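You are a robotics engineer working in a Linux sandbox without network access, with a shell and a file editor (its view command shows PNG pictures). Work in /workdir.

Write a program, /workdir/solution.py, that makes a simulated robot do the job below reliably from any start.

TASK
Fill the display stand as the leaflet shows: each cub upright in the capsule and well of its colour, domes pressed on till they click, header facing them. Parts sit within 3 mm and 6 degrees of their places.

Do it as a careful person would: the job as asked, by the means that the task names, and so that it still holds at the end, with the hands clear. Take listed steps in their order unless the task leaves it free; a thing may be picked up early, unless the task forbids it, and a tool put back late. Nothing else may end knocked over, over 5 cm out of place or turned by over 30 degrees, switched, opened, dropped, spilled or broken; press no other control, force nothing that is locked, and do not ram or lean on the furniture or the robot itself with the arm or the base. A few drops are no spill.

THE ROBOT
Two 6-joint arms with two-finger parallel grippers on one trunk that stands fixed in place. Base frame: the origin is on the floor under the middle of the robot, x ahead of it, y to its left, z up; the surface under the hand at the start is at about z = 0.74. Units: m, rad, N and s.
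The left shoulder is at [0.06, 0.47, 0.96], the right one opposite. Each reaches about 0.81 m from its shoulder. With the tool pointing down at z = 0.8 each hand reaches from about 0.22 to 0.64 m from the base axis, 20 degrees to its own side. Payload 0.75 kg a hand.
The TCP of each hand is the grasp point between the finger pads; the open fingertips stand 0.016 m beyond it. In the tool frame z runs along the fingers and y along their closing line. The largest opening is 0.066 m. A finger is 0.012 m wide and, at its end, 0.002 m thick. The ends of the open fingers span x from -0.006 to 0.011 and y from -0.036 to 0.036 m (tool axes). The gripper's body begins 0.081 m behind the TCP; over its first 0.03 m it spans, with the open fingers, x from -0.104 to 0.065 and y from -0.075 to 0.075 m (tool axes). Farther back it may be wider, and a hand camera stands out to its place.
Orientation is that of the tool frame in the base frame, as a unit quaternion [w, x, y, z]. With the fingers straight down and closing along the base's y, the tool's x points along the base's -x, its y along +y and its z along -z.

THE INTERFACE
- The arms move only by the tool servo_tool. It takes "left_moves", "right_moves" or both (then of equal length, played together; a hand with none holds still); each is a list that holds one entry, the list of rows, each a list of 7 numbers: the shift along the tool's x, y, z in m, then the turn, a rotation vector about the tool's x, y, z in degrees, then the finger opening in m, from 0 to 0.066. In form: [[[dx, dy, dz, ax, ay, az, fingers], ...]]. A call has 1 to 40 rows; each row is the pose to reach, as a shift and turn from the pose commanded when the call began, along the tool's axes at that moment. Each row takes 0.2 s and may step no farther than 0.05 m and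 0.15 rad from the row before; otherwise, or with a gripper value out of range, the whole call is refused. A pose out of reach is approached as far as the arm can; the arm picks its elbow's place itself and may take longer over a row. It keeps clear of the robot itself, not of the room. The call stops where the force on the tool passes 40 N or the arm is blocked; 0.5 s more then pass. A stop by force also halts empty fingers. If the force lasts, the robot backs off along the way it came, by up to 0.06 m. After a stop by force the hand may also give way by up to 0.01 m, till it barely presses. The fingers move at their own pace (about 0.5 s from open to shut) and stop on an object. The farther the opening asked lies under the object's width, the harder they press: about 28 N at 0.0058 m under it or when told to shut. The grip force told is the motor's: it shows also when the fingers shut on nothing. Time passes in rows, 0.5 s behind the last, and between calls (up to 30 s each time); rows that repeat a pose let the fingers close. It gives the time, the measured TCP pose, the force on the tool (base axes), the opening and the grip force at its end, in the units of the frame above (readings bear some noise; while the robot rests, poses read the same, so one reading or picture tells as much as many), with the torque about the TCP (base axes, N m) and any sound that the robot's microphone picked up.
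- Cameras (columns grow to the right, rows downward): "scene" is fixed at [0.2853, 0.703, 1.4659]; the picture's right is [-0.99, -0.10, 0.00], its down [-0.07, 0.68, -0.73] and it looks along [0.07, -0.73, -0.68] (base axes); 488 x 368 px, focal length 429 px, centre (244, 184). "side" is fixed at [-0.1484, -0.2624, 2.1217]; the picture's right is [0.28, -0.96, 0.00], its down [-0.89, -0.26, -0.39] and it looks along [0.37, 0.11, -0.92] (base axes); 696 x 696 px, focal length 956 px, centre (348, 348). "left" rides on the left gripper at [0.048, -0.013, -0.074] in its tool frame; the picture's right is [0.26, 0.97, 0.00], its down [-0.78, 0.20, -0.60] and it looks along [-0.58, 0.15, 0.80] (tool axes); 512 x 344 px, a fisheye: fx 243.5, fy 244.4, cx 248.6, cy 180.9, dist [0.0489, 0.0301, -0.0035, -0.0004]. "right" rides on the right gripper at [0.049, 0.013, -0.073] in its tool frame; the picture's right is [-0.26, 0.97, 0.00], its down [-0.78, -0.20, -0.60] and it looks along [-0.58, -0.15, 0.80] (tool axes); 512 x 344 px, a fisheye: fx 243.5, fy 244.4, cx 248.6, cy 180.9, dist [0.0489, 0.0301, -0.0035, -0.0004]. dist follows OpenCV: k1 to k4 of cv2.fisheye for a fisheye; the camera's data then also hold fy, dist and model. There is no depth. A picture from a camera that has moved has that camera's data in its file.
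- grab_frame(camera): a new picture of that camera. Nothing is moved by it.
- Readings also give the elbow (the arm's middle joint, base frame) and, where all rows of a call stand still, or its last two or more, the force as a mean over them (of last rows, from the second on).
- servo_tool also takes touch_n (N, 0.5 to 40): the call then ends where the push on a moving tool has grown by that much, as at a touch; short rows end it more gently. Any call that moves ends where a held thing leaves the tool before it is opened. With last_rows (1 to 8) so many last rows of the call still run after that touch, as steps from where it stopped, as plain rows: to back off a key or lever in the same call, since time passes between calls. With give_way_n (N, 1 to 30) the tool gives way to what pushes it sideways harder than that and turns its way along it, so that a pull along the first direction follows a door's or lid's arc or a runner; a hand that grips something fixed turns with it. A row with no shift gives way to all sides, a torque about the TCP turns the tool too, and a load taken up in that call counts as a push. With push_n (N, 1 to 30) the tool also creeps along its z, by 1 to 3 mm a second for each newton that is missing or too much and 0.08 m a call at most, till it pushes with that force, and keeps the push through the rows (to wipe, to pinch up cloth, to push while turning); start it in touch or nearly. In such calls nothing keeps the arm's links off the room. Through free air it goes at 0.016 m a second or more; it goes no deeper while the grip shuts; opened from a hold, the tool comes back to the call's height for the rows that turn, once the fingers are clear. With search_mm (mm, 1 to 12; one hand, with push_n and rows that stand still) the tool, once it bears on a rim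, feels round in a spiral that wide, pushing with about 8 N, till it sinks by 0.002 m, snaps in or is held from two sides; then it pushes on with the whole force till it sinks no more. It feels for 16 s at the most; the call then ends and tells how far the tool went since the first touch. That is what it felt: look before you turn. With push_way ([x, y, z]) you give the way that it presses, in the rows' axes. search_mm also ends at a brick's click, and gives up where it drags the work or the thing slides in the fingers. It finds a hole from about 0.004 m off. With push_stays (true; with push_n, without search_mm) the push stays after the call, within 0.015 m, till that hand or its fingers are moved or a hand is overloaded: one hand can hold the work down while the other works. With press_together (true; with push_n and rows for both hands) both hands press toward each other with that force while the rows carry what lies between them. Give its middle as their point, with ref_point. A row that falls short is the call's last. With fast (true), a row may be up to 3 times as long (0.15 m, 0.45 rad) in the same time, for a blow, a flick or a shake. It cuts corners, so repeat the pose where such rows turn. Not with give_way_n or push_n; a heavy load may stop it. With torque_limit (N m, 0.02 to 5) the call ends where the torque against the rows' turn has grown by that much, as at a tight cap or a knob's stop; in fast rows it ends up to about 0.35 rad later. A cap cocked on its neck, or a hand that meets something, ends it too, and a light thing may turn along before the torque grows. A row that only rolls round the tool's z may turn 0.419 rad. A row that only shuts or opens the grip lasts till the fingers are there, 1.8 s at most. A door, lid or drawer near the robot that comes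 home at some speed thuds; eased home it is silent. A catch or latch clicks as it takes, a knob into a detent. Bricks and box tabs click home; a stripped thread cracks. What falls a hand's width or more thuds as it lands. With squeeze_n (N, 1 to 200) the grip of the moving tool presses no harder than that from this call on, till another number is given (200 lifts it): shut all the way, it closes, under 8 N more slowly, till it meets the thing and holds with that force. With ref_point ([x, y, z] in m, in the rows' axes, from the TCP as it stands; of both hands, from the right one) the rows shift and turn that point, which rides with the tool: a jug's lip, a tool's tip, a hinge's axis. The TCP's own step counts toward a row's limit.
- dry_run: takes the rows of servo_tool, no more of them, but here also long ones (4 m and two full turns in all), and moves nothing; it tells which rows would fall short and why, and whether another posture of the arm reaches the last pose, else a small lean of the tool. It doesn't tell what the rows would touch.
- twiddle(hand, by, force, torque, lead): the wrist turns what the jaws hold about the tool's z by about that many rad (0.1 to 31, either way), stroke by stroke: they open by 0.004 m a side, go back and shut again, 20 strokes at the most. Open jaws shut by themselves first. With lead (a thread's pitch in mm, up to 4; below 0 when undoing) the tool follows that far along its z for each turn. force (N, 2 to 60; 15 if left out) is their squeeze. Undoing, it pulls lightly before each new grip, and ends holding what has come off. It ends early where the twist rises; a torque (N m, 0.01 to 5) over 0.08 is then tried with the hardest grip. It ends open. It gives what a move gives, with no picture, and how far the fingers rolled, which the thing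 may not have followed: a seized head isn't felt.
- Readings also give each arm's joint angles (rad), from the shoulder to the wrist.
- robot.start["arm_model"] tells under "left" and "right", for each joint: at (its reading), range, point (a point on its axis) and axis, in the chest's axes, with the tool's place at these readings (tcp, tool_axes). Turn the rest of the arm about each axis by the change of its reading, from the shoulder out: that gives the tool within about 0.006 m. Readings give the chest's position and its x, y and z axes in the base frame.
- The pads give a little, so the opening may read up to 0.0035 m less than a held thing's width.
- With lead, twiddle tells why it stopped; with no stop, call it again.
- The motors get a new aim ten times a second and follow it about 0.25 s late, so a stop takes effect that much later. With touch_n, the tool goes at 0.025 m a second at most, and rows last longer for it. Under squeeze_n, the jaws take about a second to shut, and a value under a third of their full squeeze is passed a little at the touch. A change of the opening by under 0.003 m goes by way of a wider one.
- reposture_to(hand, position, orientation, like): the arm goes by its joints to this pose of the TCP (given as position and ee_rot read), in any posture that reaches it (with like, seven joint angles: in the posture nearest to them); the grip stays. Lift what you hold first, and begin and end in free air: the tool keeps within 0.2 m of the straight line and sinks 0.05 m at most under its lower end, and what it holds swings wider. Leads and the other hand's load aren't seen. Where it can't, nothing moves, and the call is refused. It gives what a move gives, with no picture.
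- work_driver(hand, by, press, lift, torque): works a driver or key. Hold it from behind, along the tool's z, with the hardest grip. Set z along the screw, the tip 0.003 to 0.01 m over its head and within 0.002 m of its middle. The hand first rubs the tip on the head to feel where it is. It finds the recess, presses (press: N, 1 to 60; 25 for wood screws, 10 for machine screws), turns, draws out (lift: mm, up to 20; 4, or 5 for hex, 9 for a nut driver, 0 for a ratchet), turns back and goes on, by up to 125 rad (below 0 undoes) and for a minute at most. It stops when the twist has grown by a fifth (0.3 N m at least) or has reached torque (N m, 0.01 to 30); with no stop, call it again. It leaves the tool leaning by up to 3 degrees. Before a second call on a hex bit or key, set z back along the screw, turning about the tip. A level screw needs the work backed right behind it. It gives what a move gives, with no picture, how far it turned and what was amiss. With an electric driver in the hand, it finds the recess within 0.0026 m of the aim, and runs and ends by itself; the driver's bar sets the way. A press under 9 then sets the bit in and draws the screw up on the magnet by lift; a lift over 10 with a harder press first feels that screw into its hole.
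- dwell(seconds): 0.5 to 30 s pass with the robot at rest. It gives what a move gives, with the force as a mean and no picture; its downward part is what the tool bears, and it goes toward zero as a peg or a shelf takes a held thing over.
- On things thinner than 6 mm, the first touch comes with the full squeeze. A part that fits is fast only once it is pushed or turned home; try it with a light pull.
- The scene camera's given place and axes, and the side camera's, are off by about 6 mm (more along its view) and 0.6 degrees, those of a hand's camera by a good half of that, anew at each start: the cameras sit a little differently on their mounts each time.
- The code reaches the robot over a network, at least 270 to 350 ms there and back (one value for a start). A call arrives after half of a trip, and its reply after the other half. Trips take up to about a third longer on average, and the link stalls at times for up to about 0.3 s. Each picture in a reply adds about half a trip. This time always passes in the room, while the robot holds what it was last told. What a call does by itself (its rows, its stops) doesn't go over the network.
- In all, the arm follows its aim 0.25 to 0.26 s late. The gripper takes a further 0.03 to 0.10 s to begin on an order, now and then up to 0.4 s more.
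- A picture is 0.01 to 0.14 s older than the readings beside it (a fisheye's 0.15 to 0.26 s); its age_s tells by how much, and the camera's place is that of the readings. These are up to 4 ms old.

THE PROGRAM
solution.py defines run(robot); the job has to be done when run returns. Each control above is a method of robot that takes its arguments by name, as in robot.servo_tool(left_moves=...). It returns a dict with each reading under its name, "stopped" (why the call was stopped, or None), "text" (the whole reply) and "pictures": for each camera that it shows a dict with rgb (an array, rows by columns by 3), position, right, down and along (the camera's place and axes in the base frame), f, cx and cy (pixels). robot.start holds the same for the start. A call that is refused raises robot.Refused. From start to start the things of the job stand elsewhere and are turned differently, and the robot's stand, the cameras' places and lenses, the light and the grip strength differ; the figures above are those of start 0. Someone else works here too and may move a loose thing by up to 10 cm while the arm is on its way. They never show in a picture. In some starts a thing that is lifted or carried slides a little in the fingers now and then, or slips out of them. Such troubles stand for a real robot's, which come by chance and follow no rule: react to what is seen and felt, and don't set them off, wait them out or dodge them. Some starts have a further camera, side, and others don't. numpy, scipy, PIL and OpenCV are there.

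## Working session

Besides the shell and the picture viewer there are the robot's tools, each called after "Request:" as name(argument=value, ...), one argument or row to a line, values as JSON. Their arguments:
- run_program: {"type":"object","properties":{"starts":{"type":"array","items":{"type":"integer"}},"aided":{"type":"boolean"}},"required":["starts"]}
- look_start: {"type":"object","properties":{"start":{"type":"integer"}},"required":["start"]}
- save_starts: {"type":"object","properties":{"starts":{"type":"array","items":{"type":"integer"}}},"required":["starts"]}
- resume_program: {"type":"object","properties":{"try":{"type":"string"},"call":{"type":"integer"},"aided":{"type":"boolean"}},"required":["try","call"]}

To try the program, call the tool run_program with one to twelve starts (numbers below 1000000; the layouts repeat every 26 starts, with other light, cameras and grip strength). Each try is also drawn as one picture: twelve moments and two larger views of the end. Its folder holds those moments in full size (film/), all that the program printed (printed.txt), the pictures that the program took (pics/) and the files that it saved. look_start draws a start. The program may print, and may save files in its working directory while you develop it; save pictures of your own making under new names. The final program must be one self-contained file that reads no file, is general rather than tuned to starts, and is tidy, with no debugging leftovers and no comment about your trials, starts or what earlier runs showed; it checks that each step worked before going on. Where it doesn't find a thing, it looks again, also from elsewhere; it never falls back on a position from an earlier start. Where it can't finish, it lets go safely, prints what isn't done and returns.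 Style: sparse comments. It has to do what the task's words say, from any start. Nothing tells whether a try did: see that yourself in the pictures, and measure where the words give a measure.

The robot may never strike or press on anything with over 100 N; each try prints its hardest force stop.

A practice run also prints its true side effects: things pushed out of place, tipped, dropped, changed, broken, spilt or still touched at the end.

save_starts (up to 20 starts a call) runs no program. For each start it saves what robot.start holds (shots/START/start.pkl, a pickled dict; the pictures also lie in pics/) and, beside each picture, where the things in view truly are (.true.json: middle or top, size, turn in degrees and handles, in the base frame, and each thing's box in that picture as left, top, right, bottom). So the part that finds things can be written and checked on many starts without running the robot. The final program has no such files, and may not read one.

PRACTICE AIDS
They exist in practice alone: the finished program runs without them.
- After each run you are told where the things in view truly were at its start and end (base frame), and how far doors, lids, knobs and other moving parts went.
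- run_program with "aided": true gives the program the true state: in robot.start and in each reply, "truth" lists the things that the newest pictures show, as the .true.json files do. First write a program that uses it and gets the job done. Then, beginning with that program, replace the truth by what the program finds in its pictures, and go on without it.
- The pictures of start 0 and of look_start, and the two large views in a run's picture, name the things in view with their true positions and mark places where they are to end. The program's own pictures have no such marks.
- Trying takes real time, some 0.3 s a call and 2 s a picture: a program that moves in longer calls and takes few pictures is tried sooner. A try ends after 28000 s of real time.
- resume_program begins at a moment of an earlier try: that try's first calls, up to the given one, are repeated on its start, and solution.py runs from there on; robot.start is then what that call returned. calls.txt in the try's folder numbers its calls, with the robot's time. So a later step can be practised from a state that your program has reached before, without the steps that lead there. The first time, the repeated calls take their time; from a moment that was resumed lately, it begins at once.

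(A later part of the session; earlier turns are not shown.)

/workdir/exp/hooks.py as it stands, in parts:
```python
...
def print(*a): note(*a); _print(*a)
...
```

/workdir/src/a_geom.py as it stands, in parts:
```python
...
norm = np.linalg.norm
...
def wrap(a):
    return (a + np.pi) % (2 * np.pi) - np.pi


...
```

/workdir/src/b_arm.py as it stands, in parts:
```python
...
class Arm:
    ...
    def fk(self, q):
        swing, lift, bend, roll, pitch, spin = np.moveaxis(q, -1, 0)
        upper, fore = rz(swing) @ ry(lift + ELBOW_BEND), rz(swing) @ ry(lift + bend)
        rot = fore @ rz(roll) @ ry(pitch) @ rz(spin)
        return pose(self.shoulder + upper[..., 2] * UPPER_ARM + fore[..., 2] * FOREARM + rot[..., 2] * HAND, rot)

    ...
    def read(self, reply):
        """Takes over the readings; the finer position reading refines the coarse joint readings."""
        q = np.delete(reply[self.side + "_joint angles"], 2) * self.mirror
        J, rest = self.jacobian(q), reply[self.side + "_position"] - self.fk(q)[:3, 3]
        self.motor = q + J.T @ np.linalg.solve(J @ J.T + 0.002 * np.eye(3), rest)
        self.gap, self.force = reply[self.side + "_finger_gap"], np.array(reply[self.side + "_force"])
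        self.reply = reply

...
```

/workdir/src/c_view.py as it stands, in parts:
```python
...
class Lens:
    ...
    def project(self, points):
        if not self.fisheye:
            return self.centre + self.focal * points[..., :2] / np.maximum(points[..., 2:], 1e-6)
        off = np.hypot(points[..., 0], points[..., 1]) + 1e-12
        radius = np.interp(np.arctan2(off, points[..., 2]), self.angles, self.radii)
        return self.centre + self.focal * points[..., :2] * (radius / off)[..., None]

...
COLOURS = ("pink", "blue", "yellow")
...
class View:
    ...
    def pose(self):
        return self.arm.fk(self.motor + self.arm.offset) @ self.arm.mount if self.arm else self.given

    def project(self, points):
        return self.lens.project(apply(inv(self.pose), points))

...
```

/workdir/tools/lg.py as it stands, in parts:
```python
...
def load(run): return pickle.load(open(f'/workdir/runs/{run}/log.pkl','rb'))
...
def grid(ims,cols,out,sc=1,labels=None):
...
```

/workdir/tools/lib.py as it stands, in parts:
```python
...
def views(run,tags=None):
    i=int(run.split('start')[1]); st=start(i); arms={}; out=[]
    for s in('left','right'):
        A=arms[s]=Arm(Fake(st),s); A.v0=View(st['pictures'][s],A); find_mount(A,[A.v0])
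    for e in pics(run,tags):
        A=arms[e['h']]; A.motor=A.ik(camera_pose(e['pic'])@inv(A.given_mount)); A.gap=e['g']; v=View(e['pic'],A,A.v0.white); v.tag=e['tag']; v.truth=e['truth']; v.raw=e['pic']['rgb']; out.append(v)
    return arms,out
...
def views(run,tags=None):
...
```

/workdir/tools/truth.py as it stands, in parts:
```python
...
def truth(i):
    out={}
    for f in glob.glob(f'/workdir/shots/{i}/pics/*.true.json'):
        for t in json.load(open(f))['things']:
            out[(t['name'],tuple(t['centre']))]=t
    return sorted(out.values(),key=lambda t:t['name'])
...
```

```bash
cd /workdir && cat src/g_plan.py src/h_job.py; cat tools/lib.py; cat exp/hooks.py exp/e9.py exp/truth_things.py
```

```text
# ---------------------------------------------------------------- planning

TRUNK = np.array([(0, 0, 0, 0.16, 0.25, 0, 0, 0.93)])
HOVER = 0.045
RELAY_COST, HOPELESS = 3.0, 30.0
BODY = 0.001 * np.array(
    [(x, y, -81) for x in (-28, 0, 28) for y in range(-75, 76, 25)]
    + [(x, y, -78) for x in (47, 65) for y in (-33, -11, 11, 33)]
    + [(x, y, z) for x, z in ((-55, -90), (-80, -87), (-104, -90), (-104, -130)) for y in (-36, -12, 12, 36)]
    + [(45 * x, 45 * y, z) for x, y, _ in around(8) for z in (-140, -200, -240)])
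# Where a part is pinched: height, how far the fingertips reach below that, its width, and the opening for it.
PINCH = {"insert": (0.0105, 0.003, 0.054, OPEN), "cup": (0.0165, 0.0045, 0.049, 0.064),
         "cub": (HEAD[2], 0.0035, 0.022, 0.042), "dome": (0.0035, 0.0025, 0.05, 0.064),
         "card": (0.101, 0.006, 0.003, 0.03)}


def fingers(opening):
    s = np.array([0, 0.06, 0.14, 0.25, 0.4, 0.6, 0.8, 1])[:, None, None]
    points = np.r_[((1 - s) * FINGER[0, :4] + s * FINGER[0, 4:]).reshape(-1, 3), FINGER[1, :6]]
    return np.r_[finger_points(points, opening, -1), finger_points(points, opening, 1)]


def in_blocks(points, blocks):
    """Each point in the frame of each block: along, across and height."""
    dx, dy = points[..., 0, None] - blocks[:, 0], points[..., 1, None] - blocks[:, 1]
    cos, sin = np.cos(blocks[:, 2]), np.sin(blocks[:, 2])
    return cos * dx + sin * dy, cos * dy - sin * dx, points[..., 2, None]


def crowding(hands, points, blocks, scale=0.003):
    """Grows as points of the hand come near blocks or the table. Points far from the fingertips need more room."""
    margin = 0.08 * np.maximum(FINGER[0, 0, 2] - points[:, 2], 0)[:, None]
    points = apply(hands, points)
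    near = norm(blocks[:, :2] - hands[..., :2, 3].reshape(-1, 1, 2), axis=-1).min(0)
    blocks = blocks[near < 0.24 + norm(blocks[:, 3:6], axis=1)]
    x, y, z = in_blocks(points, blocks)
    x, y = np.abs(x) - blocks[:, 3], np.abs(y) - blocks[:, 4]
    beside = np.hypot(np.maximum(x, 0), np.maximum(y, 0)) + np.minimum(np.maximum(x, y), 0) - blocks[:, 5]
    room = np.concatenate([np.maximum(beside - margin, 3 * (z - margin - blocks[:, 7])),
                           3 * (z - margin - TABLE) + 0.004], -1).min(-2)
    return 5 * (np.exp(-np.maximum(room, -0.03) / scale) + 20 * np.maximum(-room, 0) / scale).sum(-1)


def straining(arm, hands):
    slack = arm.slack(hands)
    return np.where(slack < -0.09, HOPELESS * (1 - slack), 2 * np.exp(-slack / 0.08))


def hidden(points, eye, blocks):
    """Which points lie behind or inside blocks."""
    facing = np.arctan2(eye[1] - blocks[:, 1], eye[0] - blocks[:, 0])
    blocks = np.c_[blocks[:, :2], np.where(blocks[:, 5] > 0, facing, blocks[:, 2]), blocks[:, 3:]]
    half = blocks[:, 3:5] + blocks[:, 5:6] * (0.8, 1)
    low, high = np.c_[-half, blocks[:, 6]], np.c_[half, blocks[:, 7]]
    start, end = (np.stack(np.broadcast_arrays(*in_blocks(p, blocks)), -1) for p in (points, eye[None]))
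    a, b = (low - start) / (end - start + 1e-12), (high - start) / (end - start + 1e-12)
    enter, leave = np.minimum(a, b).max(-1), np.maximum(a, b).min(-1)
    return ((enter < leave) & (leave > 0.01) & (enter < 1)).any(-1)


@functools.lru_cache(None)
def holds(kind):
    """Hand poses in a part's frame, by way of holding and heading, and how awkward each is."""
    height, depth = PINCH[kind][:2]
    long = kind in ("insert", "card")
    headings = np.arange(0, 360, 180 if long else 10) * DEG
    leans = np.arange(-45, 76 if kind == "card" else 61, 5 if long else 7.5) * DEG
    places = {"insert": (0, -0.015, 0.015), "card": np.arange(-0.09, 0.091, 0.015)}.get(kind, (0,))
    hands, awkward = [], []
    for lean, x in itertools.product(leans, places):
        side = np.sin(lean)
        pad = np.array([0.0034 + 0.003 * side, 0, 0.0164 - (depth - 0.0049 * abs(side) + 0.003 * side ** 2) / np.cos(lean)])
        pad[2] = max(pad[2], 0.006)
        rot = pointing(headings, lean)
        hands.append(pose((x, 0, height) - rot @ pad, rot))
        awkward.append(np.full(len(headings), (lean / (45 * DEG)) ** 2 + (x / (0.07 if kind == "card" else 0.015)) ** 2))
    awkward = np.array(awkward) + (0.3 * np.sin(2 * headings) ** 2 if kind == "cub" else 0)
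    return np.array(hands), awkward


class Leg:
    """One pick and place by one arm."""

    def __init__(self, cost, arm, hold, goal):
        self.cost, self.arm, self.hold, self.goal = cost, arm, hold, goal


class Planner:
    def __init__(self, arms, things):
        self.arms, self.things = arms, things

    def blocks(self, *without):
        return np.concatenate([TRUNK] + [thing.blocks() for thing in self.things
                                         if thing.T is not None and thing not in without])

    def efforts(self, thing, T, hands, blocks=None):
        """For each arm, the cost of standing and hovering at hand poses with a thing at T."""
        costs = np.array([np.maximum(straining(arm, hands), straining(arm, shifted(hands, 1.2 * HOVER * UP)))
                          for arm in self.arms])
        costs += (hands[..., 2, 1] / 0.15) ** 2 + 30 * np.maximum(hands[..., 2, 2] + 0.25, 0)
        worth = costs.min(0) < HOPELESS
        if blocks is not None and worth.any():
            costs[:, worth] += (crowding(hands[worth], fingers(PINCH[thing.kind][3]), blocks)
                                + crowding(hands[worth], BODY, np.r_[blocks, thing.blocks(T)]))
        return costs

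    def ends(self, thing, T, blocks=None):
        return self.efforts(thing, T, T @ holds(thing.kind)[0], blocks)

    def best_leg(self, thing, pick, place, goal):
        hands, awkward = holds(thing.kind)
        free = thing.kind in ROUND
        total = pick + awkward + (place.min(-1, keepdims=True) if free else place)
        arm, way, heading = np.unravel_index(total.argmin(), total.shape)
        if free:
            goal = goal @ hands[way, place[arm, way].argmin()] @ inv(hands[way, heading])
        return Leg(total.min(), self.arms[arm], hands[way, heading], goal)

    def free_spots(self, thing):
        """Bare places on the table, with what each costs."""
        spots = flat(0, 0)[None].repeat(27 * 61, 0)
        spots[:, :2, 3] = np.mgrid[0.25:0.515:0.01, -0.3:0.305:0.01].reshape(2, -1).T
        blocks = np.concatenate([self.blocks(thing)] + [other.footprint() for other in self.things
                                                        if other.kind.endswith("tray") and other.T is not None])
        x, y, _ = in_blocks(spots[:, :3, 3], blocks)
        room = np.hypot(np.maximum(np.abs(x) - blocks[:, 3], 0), np.maximum(np.abs(y) - blocks[:, 4], 0))
        room = (room - blocks[:, 5]).min(1)
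        chosen = []
        for k in np.argsort(-room):
            if room[k] > min(thing.reach, 0.027) + 0.02 and all(norm(spots[k] - spots[j]) > 0.035 for j in chosen):
                chosen.append(k)
        return spots[chosen], blocks

    def next_leg(self, thing, goal, base):
        """The move that takes a thing to its goal or, where that is easier, to a spot from which it can get there."""
        blocks = self.blocks(thing)
        pick, place = self.ends(thing, thing.T, blocks), self.ends(thing, goal, self.blocks(thing, *base))
        best = self.best_leg(thing, pick, place, goal)
        if best.cost < RELAY_COST + pick.min() + place.min() or thing.kind == "card":
            return best
        spots, taken = self.free_spots(thing)

        def by_way_of(spot, blocks=None):
            there = self.ends(thing, spot, blocks)
            leg = self.best_leg(thing, pick, there, spot)
            leg.cost += RELAY_COST + self.best_leg(thing, there, place, goal).cost
            leg.cost += norm(spot[:3, 3] - thing.T[:3, 3]) + crowding(spot, thing.underside() + 0.004 * UP, taken, 0.004)
            return leg

        yaws = [0] if thing.kind in ROUND else np.arange(0, 360, 20) * DEG
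        rough = sorted((by_way_of(spot @ flat(0, 0, yaw, 0)) for spot in spots for yaw in yaws), key=lambda leg: leg.cost)
        return min([best] + [by_way_of(leg.goal, blocks) for leg in rough[:12] + rough[12:120:9]], key=lambda leg: leg.cost)

    def route(self, arm, goal, opening):
        """Poses that lead to a goal by the lowest path that keeps well clear of everything."""
        points, blocks = np.r_[fingers(max(opening, arm.gap)), BODY], self.blocks(arm.held)
        if arm.held:
            points = np.r_[points, apply(arm.held.in_hand, arm.held.underside())]
        ends, paths = np.array([arm.polar(arm.tcp), arm.polar(goal)]), []
        for rise, back in itertools.product((0, 0.02, 0.04, 0.07, 0.1, 0.14, 0.19), (0, 0.05, 0.12)):
            over = ends.copy()
            over[:, 2] = np.maximum(ends[:, 2], ends[:, 2].min() + rise)
            over[:, 0] = np.minimum(over[:, 0], np.sqrt(0.575 ** 2 - (over[:, 2] + HAND * np.cos(over[:, 4])
                                                                      - arm.shoulder[2]) ** 2))
            over[:, 0] = np.where(over[:, 2] > ends[:, 2], over[:, 0], ends[:, 0])
            inner = np.c_[np.minimum(over[:, 0], over[:, 0].max() - back), over[:, 1:]]
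            stations = [ends[0], over[0], inner[0], inner[1], over[1], ends[1]]
            poses = arm.sweep(stations, 0.02)
            cost = crowding(poses, points, blocks, 0.012).mean() + 0.3 * straining(arm, poses).mean()
            paths.append((cost + 4 * rise + 3 * back, stations))
        return arm.sweep(min(paths, key=lambda path: path[0])[1])


# ---------------------------------------------------------------- the job

# Hand poses for looking over the table, mirrored for the right arm: x, y, z, heading and lean in degrees.
SURVEY = [(0.26, 0.50, 1.03, 0, 0), (0.40, 0.48, 1.05, 10, 5), (0.54, 0.40, 1.07, -20, 20), (0.46, 0.30, 1.04, -95, 10),
          (0.44, 0.10, 1.07, -15, 20), (0.36, 0.12, 1.04, -130, 0), (0.24, 0.08, 1.0, 0, 0), (0.28, 0.22, 1.0, -60, 20),
          (0.30, 0.10, 1.02, 45, 0)]
RESTING = (0.01, 0.01, 0.002, 0.012, 0.012, 0.15)
IN_HAND = (0.003, 0.003, 0.003, 0.008, 0.008, 0.03)
# Heights of the seats over the insert's underside.
SEAT = {"cup": 0.006, "cub": 0.010, "dome": 0.025}


class Job:
    def __init__(self, robot):
        self.robot, self.views = robot, []
        self.arms = [Arm(robot, side) for side in ("left", "right")]
        self.stand, self.insert, self.card = Thing("stand"), Thing("insert"), Thing("card")
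        self.cups, self.cubs = ([Thing(kind, colour) for colour in COLOURS] for kind in ("cup", "cub"))
        self.domes = [Thing("dome") for _ in COLOURS]
        self.things = [self.stand, self.insert, self.card, *self.cups, *self.cubs, *self.domes,
                       *map(Thing, ("holder", "leaflet", "cup tray", "cub tray"))]
        self.planner, self.stand.mounted = Planner(self.arms, self.things), True
        for arm in self.arms:
            view = View(robot.start["pictures"][arm.side], arm)
            find_mount(arm, [view])
            arm.white = view.white

    def look(self, arm):
        view = View(self.robot.grab_frame(camera=arm.side)["pictures"][arm.side], arm, arm.white)
        if arm.held:
            arm.held.T = arm.tcp @ arm.held.in_hand
        return view

    def travel(self, arm, goal, opening=None):
        if not arm.follow(self.planner.route(arm, goal, opening or 0), opening):
            raise Trouble(f"the {arm.side} arm was stopped on its way")

    def park(self, arm):
        goal = pose((0.26, 0.5 * arm.sign, 1.03), pointing(0.0))
        if norm(arm.tcp[:3, 3] - goal[:3, 3]) > 0.06:
            self.travel(arm, goal)

    def survey(self):
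        for arm in self.arms:
            self.park(arm)
        for arm in self.arms:
            for x, y, z, heading, lean in SURVEY:
                self.travel(arm, pose((x, y * arm.sign, z), pointing(heading * arm.sign * DEG, lean * DEG)))
                self.views.append(self.look(arm))
            self.park(arm)

    def measure(self, things, views, spread, span=0.0, turns=(0,), anchor=None):
        """Fits things, as one body, to the pictures. Returns the first one's pose and the share of edges that fit."""
        T = things[0].T
        solid = [thing for thing in self.things if thing.T is not None and thing.kind != "dome"]
        blocks = [np.concatenate([other.blocks() for other in solid if other is not thing] + [TRUNK]) for thing in things]

        def shape(eye):
            edges = []
            for thing, others in zip(things, blocks):
                relative = inv(T) @ thing.T
                for edge in thing.edges(apply(inv(relative), eye)):
                    edges.append(edge.only(~hidden(apply(thing.T, edge.points), apply(T, eye), others)).moved(relative))
            return joined(edges)

        if things[0].kind in ROUND:
            spread = (*spread[:5], 1e-4)
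        found = search(views, shape, T, span, max(0.0015, span / 12), turns) if span else T
        if anchor is not None:
            anchor = flat(*found[:2, 3], yaw_of(found), anchor)
        return fit(views, shape, found, spread, (5, 3, 2), T if anchor is None else anchor)[:2]

    def floor(self, point):
        """The height of the table or tray under a point."""
        for tray in self.things:
            if tray.kind.endswith("tray") and tray.T is not None:
                if (np.abs(apply(inv(tray.T), point)[:2]) < tray.footprint()[0, 3:5]).all():
                    return TABLE + 0.004
        return TABLE

    def see_loose(self, thing, view):
        turns = [0] if thing.kind in ROUND else np.arange(-2, 3) * (8 if thing.kind == "cub" else 2) * DEG
        T, share = self.measure([thing], [view], RESTING, 0.018, turns, self.floor(thing.T[:3, 3]))
        thing.T = T
        return share

    def see_display(self, view):
        members = [thing for thing in self.things if thing.mounted]
        T, share = self.measure([thing for thing in members if thing.kind in ("stand", "insert", "cup")], [view],
                                RESTING, 0.012, np.array([-1.5, 0, 1.5]) * DEG, TABLE)
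        change = T @ inv(self.stand.T)
        for thing in members:
            thing.T = change @ thing.T
        return share

    def see_held(self, arm, view):
        thing = arm.held
        thing.T, share = self.measure([thing], [view], IN_HAND, 0.004)
        thing.in_hand = inv(arm.tcp) @ thing.T
        return share

    def pick(self, thing, leg):
        arm, (_, _, width, opening) = leg.arm, PINCH[thing.kind]
        for other in self.arms:
            if other is not arm:
                self.park(other)
        self.travel(arm, shifted(thing.T @ leg.hold, HOVER * UP), opening)
        self.see_loose(thing, self.look(arm))
        arm.steer(shifted(thing.T @ leg.hold, 0.012 * UP), turning=True)
        self.see_loose(thing, self.look(arm))
        arm.steer(thing.T @ leg.hold)
        arm.grip(0)
        thing.in_hand, arm.held = inv(arm.tcp) @ thing.T, thing
        self.look(arm)
        arm.steer(shifted(arm.tcp, HOVER * UP), turning=True)

    def put(self, leg, mounting):
        arm, thing = leg.arm, leg.arm.held
        place = inv(self.stand.T) @ leg.goal

        def hand(height):
            return shifted((self.stand.T @ place if mounting else leg.goal) @ inv(thing.in_hand), height * UP)

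        def check():
            view = self.look(arm)
            self.see_held(arm, view)
            if mounting:
                self.see_display(view)

        self.see_held(arm, self.look(arm))
        self.travel(arm, hand(HOVER))
        check()
        arm.steer(hand(0.012), turning=True)
        check()
        arm.steer(hand(0))
        check()
        arm.grip(min(arm.gap + 0.008, OPEN))
        arm.held, thing.mounted = None, mounting
        self.look(arm)
        arm.steer(shifted(arm.tcp, HOVER * UP), turning=True)
        self.look(arm)

    def bring(self, thing, goal, base=()):
        for _ in range(4):
            leg = self.planner.next_leg(thing, goal(), base)
            mounting = norm(leg.goal[:3, 3] - goal()[:3, 3]) < 1e-6
            self.pick(thing, leg)
            self.put(leg, mounting)
            if mounting:
                return

    def seat(self, kind, colour):
        return self.insert.T @ pose(well(colour) + SEAT[kind] * UP)

    def assemble(self):
        self.bring(self.insert, lambda: self.stand.T @ pose((0, -0.0112, 0.008)))
        self.insert.T = self.stand.T @ pose((0, -0.0112, 0.008))
        for cup in self.cups:
            self.bring(cup, lambda: self.seat("cup", cup.colour))
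        for cup, cub in zip(self.cups, self.cubs):
            self.bring(cub, lambda: self.seat("cub", cub.colour), [cup])
        for cup, cub, dome in zip(self.cups, self.cubs, self.domes):
            self.bring(dome, lambda: self.seat("dome", cup.colour), [cup, cub])
import glob,sys,pickle
sys.path.insert(0,'/workdir/tools')
for _f in sorted(glob.glob('/workdir/src/*.py')): exec(compile(open(_f).read(),_f,'exec'))
from lg import load,pics,grid
from truth import truth,start
np.set_printoptions(precision=3,suppress=True,linewidth=200)
class Fake:
    def __init__(s,st): s.start=st
def tT(t,z=None): return flat(t['centre'][0],t['centre'][1],np.radians(t['yaw']),t['foot_top_z'][0] if z is None else z)
def views(run,tags=None):
    i=int(run.split('start')[1]); st=start(i); arms={}; out=[]
    for s in('left','right'):
        A=arms[s]=Arm(Fake(st),s); A.v0=View(st['pictures'][s],A); find_mount(A,[A.v0])
    for e in pics(run,tags):
        A=arms[e['h']]; A.motor=A.ik(camera_pose(e['pic'])@inv(A.given_mount)); A.gap=e['g']; v=View(e['pic'],A,A.v0.white); v.tag=e['tag']; v.truth=e['truth']; v.raw=e['pic']['rgb']; out.append(v)
    return arms,out
def show(v,sc=2):
    return cv2.resize(np.clip(v.rgb*170,0,255).astype(np.uint8),None,fx=sc,fy=sc,interpolation=cv2.INTER_CUBIC)
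def dots(im,uv,sc=2,col=(255,0,0),r=1):
    for u in np.reshape(uv,(-1,2)):
        if np.abs(u).max()<5000: cv2.circle(im,tuple(np.round((u+.5)*sc-.5).astype(int).tolist()),r,col,-1)
def tr(i,name): return [t for t in truth(i) if t['name']==name][0]
def calib_truth(run,arms,V,name='well insert',shape=None,sel=None):
    shape=shape or insert_edges
    i=int(run.split('start')[1]); T0=tT(tr(i,name)); S=[]
    for v in V:
        if sel and v.tag not in sel: continue
        if not v.clear(v.project(apply(T0,np.array([[-.07,0,0],[0,0,0],[.07,0,0]])))).sum()>=2: continue
        T=search([v],shape,T0,0.03,0.002,np.radians([-4,0,4])); T,q,t=fit([v],shape,T,[.05,.05,.02,.1,.1,.2],(6,4,3,2))
        if q>0.6 and len(t[0][0])>120: S.append((v,t[0]))
    for A in arms.values():
        mine=[s for s in S if s[0].arm is A]
        if not mine: continue
        def f(x,sc):
            A.offset=x[:6]; return np.concatenate([softened(misses(v.lens,inv(v.pose)@T0@flat(*x[6:],0),t),sc)/np.sqrt(len(t[0])/10) for v,t in mine]+[x[:6]/.04,x[6:]/[.0003,.0003,.005]])
        x=np.zeros(9)
        for sc in(30,1): x=x+solve(lambda d:f(x+d,sc),9,30)
        f(x,1); print(run,A.side,len(mine),np.degrees(x[:6]),x[6:]*1000,np.round([np.median(abs(misses(v.lens,inv(v.pose)@T0@flat(*x[6:],0),t))) for v,t in mine],1))
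def ortho(v,T,xr,yr,res,ax=(0,1),c=0):
    a,b=np.meshgrid(np.arange(xr[0],xr[1],res),np.arange(yr[1],yr[0],-res)); P=np.full(a.shape+(3,),float(c)); P[...,ax[0]]=a; P[...,ax[1]]=b
    return sample(v.rgb,v.project(apply(T,P)),cv2.INTER_CUBIC)
def views(run,tags=None):
    L=load(run); i=int(run.split('start')[1]); st=L[0]['start'] if L[0]['k']=='start' else start(i); arms={}; out=[]
    for s in('left','right'):
        A=arms[s]=Arm(Fake(st),s); A.v0=View(st['pictures'][s],A); find_mount(A,[A.v0])
    for e in L:
        if e['k']!='pic' or (tags and e['tag'] not in tags.split(',')): continue
        if e.get('cam') in('scene','side'): v=View(e['pic'])
        else:
            A=arms[e['h']]; A.motor=A.ik(camera_pose(e['pic'])@inv(A.given_mount)); A.gap=e['g']; v=View(e['pic'],A,A.v0.white)
        v.tag=e['tag']; v.truth=e['truth']; v.raw=e['pic']['rgb']; out.append(v)
    return arms,out
SURV=['012_start0','012_start24']+['014_start%d'%i for i in(2,11,31,21,22,16)]
SURV+=['015_start18','016_start15']
def surveyed(run):
    """arms, survey views, calibrated from the truth (cached)"""
    import os
    arms,V=views(run,'survey,park'); i=int(run.split('start')[1]); f='/workdir/v/off_%s.pkl'%run
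    if not os.path.exists(f):
        calibrate(list(arms.values()),V,[Thing('stand','',tT(tr(i,'display stand'))),Thing('insert','',tT(tr(i,'well insert')))]); pickle.dump([a.offset for a in arms.values()],open(f,'wb'))
    for a,o in zip(arms.values(),pickle.load(open(f,'rb'))): a.offset=o
    return list(arms.values()),V


import pickle,time,traceback,sys
LOG=[]
class Spy:
    def __init__(s,robot): s.robot=robot; s.start=robot.start; s.n=0; s.truth=robot.start.get('truth'); s.t=0
    def __getattr__(s,name):
        def call(**k):
            o=getattr(s.robot,name)(**k); s.n+=1; s.t=o.get('time',s.t)
            if o.get('truth'): s.truth=o['truth']
            who=[f.name for f in traceback.extract_stack()[:-1] if f.name not in('send','nudge','<lambda>','look','run','<module>')][-3:]
            if name=='grab_frame': s.pic=o
            else:
                extra=[l for l in o['text'].split('\n') if not l.startswith(('time','left_','right_','chest'))]
                LOG.append(dict(k='call',n=s.n,name=name,who=who,opt={a:b for a,b in k.items() if 'moves' not in a},o={a:b for a,b in o.items() if a not in('pictures','truth')}))
            return o
        return call
def _state(job): return [(t.kind,t.colour,None if t.T is None else t.T.copy(),t.mounted) for t in job.things]
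_look=Job.look
def look(self,arm):
    v=_look(self,arm); o=self.robot.pic
    LOG.append(dict(k='pic',n=self.robot.n,h=arm.side,cam=arm.side,q=arm.motor,off=arm.offset.copy(),tag=[f.name for f in traceback.extract_stack()[:-1] if f.name not in('<lambda>',)][-1],pic=o['pictures'][arm.side],g=arm.gap,truth=o.get('truth'),state=_state(self),held=self.things.index(arm.held) if arm.held else None,force=arm.force))
    v.n=self.robot.n
    return v
Job.look=look
_measure=Job.measure
def measure(self,things,views,*a,**k):
    T0=things[0].T.copy(); r=_measure(self,things,views,*a,**k)
    LOG.append(dict(k='fit',n=getattr(views[-1],'n',0),who=traceback.extract_stack()[-2].name,what=str(things[0]),i=self.things.index(things[0]),T0=T0,T=r[0],share=r[1],rest=r[2:]))
    return r
Job.measure=measure
_steer=Arm.steer
def steer(self,goal,*a,**k):
    r=_steer(self,goal,*a,**k); d,w=self.miss(goal)
    LOG.append(dict(k='steer',n=self.robot.n,h=self.side,d=d,w=w,ok=r,gap=self.gap,force=self.force,who=traceback.extract_stack()[-2].name))
    return r
Arm.steer=steer
def note(*a): LOG.append(dict(k='note',text=' '.join(map(str,a))))
_print=print
def print(*a): note(*a); _print(*a)
def logged(main,robot):
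    LOG.append(dict(k='start',start=robot.start)); t0=time.process_time(); spy=Spy(robot)
    try: main(spy)
    except Exception: print(traceback.format_exc()[-900:])
    finally:
        _print('calls',spy.n,'cpu %.0f'%(time.process_time()-t0),'t',spy.t); pickle.dump(LOG,open('log.pkl','wb'))
_send=Arm.send
def send(self,*a,**k):
    before=self.motor; r=_send(self,*a,**k)
    LOG.append(dict(k='send',n=self.robot.n,h=self.side,c=self.ik(self.command),q=self.motor,q0=before,ok=r,who=[f.name for f in traceback.extract_stack()[:-1]][-3:]))
    return r
Arm.send=send
def seed(job):
    known=things_from(job.robot.seen)
    for t in job.things:
        m=[k for k in known if (k.kind,k.colour)==(t.kind,t.colour)]
        if m: t.T=m[0].T; known.remove(m[0])
def main(robot):
    job=Job(robot); job.survey()
    seen={}
    for e in LOG:
        for t in (e.get('truth') or (e['start']['truth'] if e['k']=='start' else [])): seen[t['name'],tuple(np.round(t['centre'],2))]=t
    robot.seen=list(seen.values()); seed(job)
    T0=job.stand.T.copy()
    S=calibrate(job.arms,job.views,[job.stand,job.insert])
    note(len(S),[np.degrees(a.offset).round(1) for a in job.arms],(job.stand.T-T0)[:2,3].round(4))
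    job.assemble()
def run(robot): logged(main,robot)


def truth_pose(t):
    T=flat(t['centre'][0],t['centre'][1],np.radians(t['yaw']),t['foot_top_z'][0])
    return T
def things_from(truth):
    out=[]; names={'display stand':'stand','well insert':'insert','header card':'card','card holder':'holder','leaflet':'leaflet','capsule tray':'cup tray','cub tray':'cub tray','capsule dome':'dome'}
    for t in truth:
        w=t['name'].split()
        if t['name'] in names: out.append(Thing(names[t['name']],'',truth_pose(t)))
        elif w[0] in COLOURS: out.append(Thing(w[-1],w[0],truth_pose(t)))
    if not any(t.kind=='holder' for t in out):
        c=[t for t in out if t.kind=='card']
        if c: out.append(Thing('holder','',shifted(c[0].T,-0.006*UP)))
    return out
```

```bash
cd /workdir && cat v/ch1.py; cat tools/rep.py tools/zoom.py tools/ims.py tools/lg.py tools/truth.py; ls runs; python3 -c "
import sys; sys.path.insert(0,'tools')
from truth import truth
for t in truth(2): print(t)
" | cut -c1-260
```

```text
exec(open('/workdir/tools/lib.py').read())
import time
ims=[]
for run in sys.argv[1:]:
    arms,V=surveyed(run); t=time.time(); C=Chart(V)
    for v in V:
        for k in range(3): v.cache['c%d'%k,0]=v.rgb[...,k].copy()
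    im=np.dstack([C.level('c%d'%k,.008) for k in range(3)]); print(len(V),time.time()-t)
    ims.append(np.clip(im*170,0,255).astype(np.uint8)[::-1,::-1])
    g=C.level('glass',.012); ims.append(np.dstack([np.clip((g-.8)*500,0,255).astype(np.uint8)]*3)[::-1,::-1])
grid([cv2.resize(i,None,fx=1.7,fy=1.7) for i in ims],2,'v/a.png',1,['']*len(ims))
# rep.py RUN [from] [to]: the log as text
exec(open('/workdir/tools/lib.py').read())
run=[r.split('/')[-1] for r in glob.glob('/workdir/runs/'+sys.argv[1]+'*')][0]; lo=int(sys.argv[2]) if len(sys.argv)>2 else 0; hi=int(sys.argv[3]) if len(sys.argv)>3 else 1e9
f=lambda v,s=1000:' '.join('%.1f'%(x*s) for x in v); n=0
for e in load(run):
    n=e.get('n',n)
    if not lo<=n<=hi: continue
    if e['k']=='note': print('#',e['text'])
    if e['k']=='fit': print(n,e['who'],e['what'],'q%.2f'%e['share'],'at',f(e['T'][:3,3]),'d',f((e['T']-e['T0'])[:3,3]),'rot',f(turn_vector(e['T'][:3,:3]@e['T0'][:3,:3].T),1/DEG),'tilt %.1f'%(tilt_of(e['T'])/DEG),*e.get('rest',()))
    if e['k']=='steer': print(n,'  steer',e['who'],e['h'][0],'miss',f(e['d']),'|',f(e['w'],1/DEG),'gap %.1f'%(e['gap']*1000),'F',f(e['force'],1),'' if e['ok'] else 'STOP')
    if e['k']=='call':
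        o=e['o']; ex={k:v for k,v in o.items() if not k.startswith(('left_','right_','chest','time','text')) and v and 'joints allow' not in k}
        if ex: print(n,e['who'],ex)
# zoom.py RUN n,n,.. name [half px] [scale] [cols]: crops round the true place of a thing
exec(open('/workdir/tools/lib.py').read())
run=[r.split('/')[-1] for r in glob.glob('/workdir/runs/'+sys.argv[1]+'*')][0]; L=load(run)
want=[]
for a in sys.argv[2].split(','):
    a=a.split('-'); want+=list(range(int(a[0]),int(a[-1])+1))
name=sys.argv[3]; h=int(sys.argv[4]) if len(sys.argv)>4 else 90; sc=float(sys.argv[5]) if len(sys.argv)>5 else 2; cols=int(sys.argv[6]) if len(sys.argv)>6 else 4
arms,V=views(run); P=[e for e in L if e['k']=='pic']; ims=[]; lab=[]
for e,v in zip(P,V):
    if e['n'] not in want: continue
    v.arm.offset=e['off']
    ts=[t for t in e['truth'] if t['name'].startswith(name)]
    if not ts: continue
    t=min(ts,key=lambda t:norm(np.array(t['centre'])-v.arm.fk(v.motor)[:3,3]))
    c=v.project(np.array(t['centre']))
    im=cv2.getRectSubPix(np.clip(v.rgb*170,0,255).astype(np.uint8),(2*h,2*h),tuple(c.tolist()))
    ims.append(cv2.resize(im,None,fx=sc,fy=sc,interpolation=cv2.INTER_CUBIC)); lab.append('%d %s tilt %s'%(e['n'],e['tag'],t.get('tilt')))
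grid(ims,cols,'/workdir/v/a.png',1,lab)
# ims.py RUN from to [scale] [cols]: pictures with fitted models drawn
exec(open('/workdir/tools/lib.py').read())
run=[r.split('/')[-1] for r in glob.glob('/workdir/runs/'+sys.argv[1]+'*')][0]; L=load(run)
want=set()
for a in sys.argv[2].split(','):
    a=a.split('-'); want|=set(range(int(a[0]),int(a[-1])+1))
sc=float(sys.argv[3]) if len(sys.argv)>3 else 1; cols=int(sys.argv[4]) if len(sys.argv)>4 else 3; plain=len(sys.argv)>5
arms,V=views(run); P=[e for e in L if e['k']=='pic']; ims=[]; lab=[]
for e,v in zip(P,V):
    if e['n'] not in want: continue
    v.arm.offset=e['off']; im=show(v,sc)
    for g in L:
        if g['k']=='fit' and g['n']==e['n'] and not plain:
            t=Thing(*e['state'][g['i']][:2],g['T'])
            for ed in t.edges(apply(inv(t.T),v.pose[:3,3])): dots(im,v.project(apply(t.T,ed.points)),sc,r=1 if sc>1.2 else 0)
    ims.append(im); lab.append('%d %s'%(e['n'],e['tag']))
grid(ims,cols,'/workdir/v/a.png',1,lab)
import pickle,sys,cv2,numpy as np
def load(run): return pickle.load(open(f'/workdir/runs/{run}/log.pkl','rb'))
def pics(run,tag=None): return [e for e in load(run) if e['k']=='pic' and (tag is None or e['tag'] in tag.split(','))]
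def grid(ims,cols,out,sc=1,labels=None):
    ims=[cv2.resize(np.ascontiguousarray(i),None,fx=sc,fy=sc,interpolation=cv2.INTER_CUBIC if sc>1 else cv2.INTER_AREA) for i in ims]
    h=max(i.shape[0] for i in ims); w=max(i.shape[1] for i in ims)
    M=np.zeros(((len(ims)+cols-1)//cols*h,cols*w,3),np.uint8)
    for k,i in enumerate(ims):
        cv2.putText(i,str(labels[k] if labels else k),(3,14),0,0.5,(255,0,0),1)
        M[k//cols*h:k//cols*h+i.shape[0],k%cols*w:k%cols*w+i.shape[1]]=i
    cv2.imwrite(out,M[...,::-1])
import json,glob,pickle
def truth(i):
    out={}
    for f in glob.glob(f'/workdir/shots/{i}/pics/*.true.json'):
        for t in json.load(open(f))['things']:
            out[(t['name'],tuple(t['centre']))]=t
    return sorted(out.values(),key=lambda t:t['name'])
def start(i): return pickle.load(open(f'/workdir/shots/{i}/start.pkl','rb'))
003_start5
004_start9
005_start2
005_start24
005_start9
006_start18
007_start25
008_start20
009_start20
010_start20
011_start0
011_start24
012_start0
012_start24
013_start24
014_start11
014_start16
014_start2
014_start21
014_start22
014_start31
015_start18
016_start15
016_start2
016_start24
017_start24
018_start24
019_start24
020_start24
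{'name': 'blue capsule cup', 'centre': [0.438, -0.354, 0.755], 'size': [0.049, 0.049, 0.023], 'yaw': 103.0, 'tilt': 0, 'foot_top_z': [0.744, 0.767], 'box': [18, 85, 44, 115]}
{'name': 'blue cub', 'centre': [0.419, 0.203, 0.762], 'size': [0.026, 0.021, 0.036], 'yaw': -82.0, 'tilt': 0, 'foot_top_z': [0.744, 0.78], 'box': [298, 146, 311, 162]}
{'name': 'capsule dome', 'centre': [0.282, -0.236, 0.755], 'size': [0.05, 0.05, 0.03], 'yaw': -129.0, 'tilt': 0, 'foot_top_z': [0.74, 0.77], 'box': [63, 3, 103, 42]}
{'name': 'capsule dome', 'centre': [0.409, -0.265, 0.759], 'size': [0.05, 0.05, 0.03], 'yaw': 113.0, 'tilt': 0, 'foot_top_z': [0.744, 0.774], 'box': [52, 75, 82, 107]}
{'name': 'capsule dome', 'centre': [0.527, -0.354, 0.759], 'size': [0.05, 0.05, 0.03], 'yaw': -91.0, 'tilt': 0, 'foot_top_z': [0.744, 0.774]}
{'name': 'capsule tray', 'centre': [0.452, -0.315, 0.748], 'size': [0.2, 0.27, 0.016], 'yaw': -91.0, 'tilt': 0, 'foot_top_z': [0.74, 0.756], 'box': [-9, 11, 107, 142]}
{'name': 'cub tray', 'centre': [0.401, 0.22, 0.748], 'size': [0.19, 0.11, 0.016], 'yaw': -87.0, 'tilt': 0, 'foot_top_z': [0.74, 0.756], 'box': [264, 111, 363, 172]}
{'name': 'display stand', 'centre': [0.506, -0.041, 0.759], 'size': [0.22, 0.089, 0.038], 'yaw': -80.0, 'tilt': 0, 'foot_top_z': [0.74, 0.778], 'box': [158, 137, 228, 189]}
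{'name': 'header card', 'centre': [0.57, 0.261, 0.801], 'size': [0.2, 0.003, 0.11], 'yaw': -79.0, 'tilt': 2, 'foot_top_z': [0.746, 0.856], 'box': [257, 208, 328, 251]}
{'name': 'leaflet', 'centre': [0.74, -0.115, 0.873], 'size': [0.42, 0.193, 0.265], 'yaw': -101.0, 'tilt': 0, 'foot_top_z': [0.74, 1.005], 'box': [58, 193, 228, 356]}
{'name': 'pink capsule cup', 'centre': [0.34, -0.464, 0.751], 'size': [0.049, 0.049, 0.023], 'yaw': 71.0, 'tilt': 0, 'foot_top_z': [0.74, 0.763], 'box': [-28, 26, 4, 65]}
{'name': 'pink cub', 'centre': [0.326, 0.082, 0.758], 'size': [0.026, 0.021, 0.036], 'yaw': 153.0, 'tilt': 0, 'foot_top_z': [0.74, 0.776], 'box': [251, 81, 265, 95]}
{'name': 'well insert', 'centre': [0.351, -0.062, 0.747], 'size': [0.204, 0.054, 0.014], 'yaw': -116.0, 'tilt': 0, 'foot_top_z': [0.74, 0.754], 'box': [108, 22, 230, 132]}
{'name': 'yellow capsule cup', 'centre': [0.278, -0.337, 0.751], 'size': [0.049, 0.049, 0.023], 'yaw': -167.0, 'tilt': 0, 'foot_top_z': [0.74, 0.763], 'box': [15, -5, 53, 37]}
{'name': 'yellow cub', 'centre': [0.305, 0.198, 0.758], 'size': [0.026, 0.021, 0.036], 'yaw': -46.0, 'tilt': 0, 'foot_top_z': [0.74, 0.776], 'box': [319, 90, 336, 106]}
```

View /workdir/start0/pics/000_side.png

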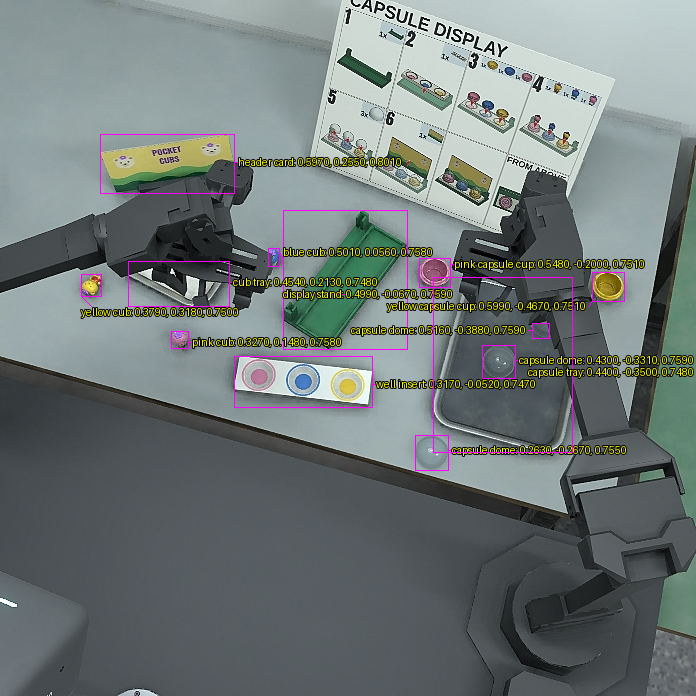

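```bash
cd /workdir && export OMP_NUM_THREADS=1 && cat > v/cubs1.py <<'EOF'
exec(open('/workdir/tools/lib.py').read())
ims=[];lab=[]
for run in ['015_start18','016_start15','016_start24','016_start2']:
    L=load(run); arms,V=views(run); P=[e for e in L if e['k']=='pic']
    for col in COLOURS:
        best=[]
        for e,v in zip(P,V):
            v.arm.offset=e['off']
            ts=[t for t in e['truth'] if t['name']==col+' cub']
            if ts and e['tag']=='pick' and e['held'] is None:
                c=np.array(ts[0]['centre']); d=norm(c-v.pose[:3,3])
                if d<0.16 and norm(c[:2]-v.arm.fk(v.motor+v.arm.offset)[:2,3])<0.04: best.append((v,c,ts[0],v.project(c),v.pose[:3,3]))
        for v,c,t,uv,eye in best[:2]:
            im=cv2.getRectSubPix(np.clip(v.rgb*170,0,255).astype(np.uint8),(90,90),tuple(uv.tolist()))
            ims.append(cv2.resize(im,None,fx=2.4,fy=2.4,interpolation=cv2.INTER_CUBIC)); lab.append('%d'%np.degrees(wrap(np.arctan2(*(eye-c)[1::-1])-np.radians(t['yaw']-90))))
grid(ims,6,'v/a.png',1,lab)
EOF
python3 v/cubs1.py
```

```text
(no output)
```

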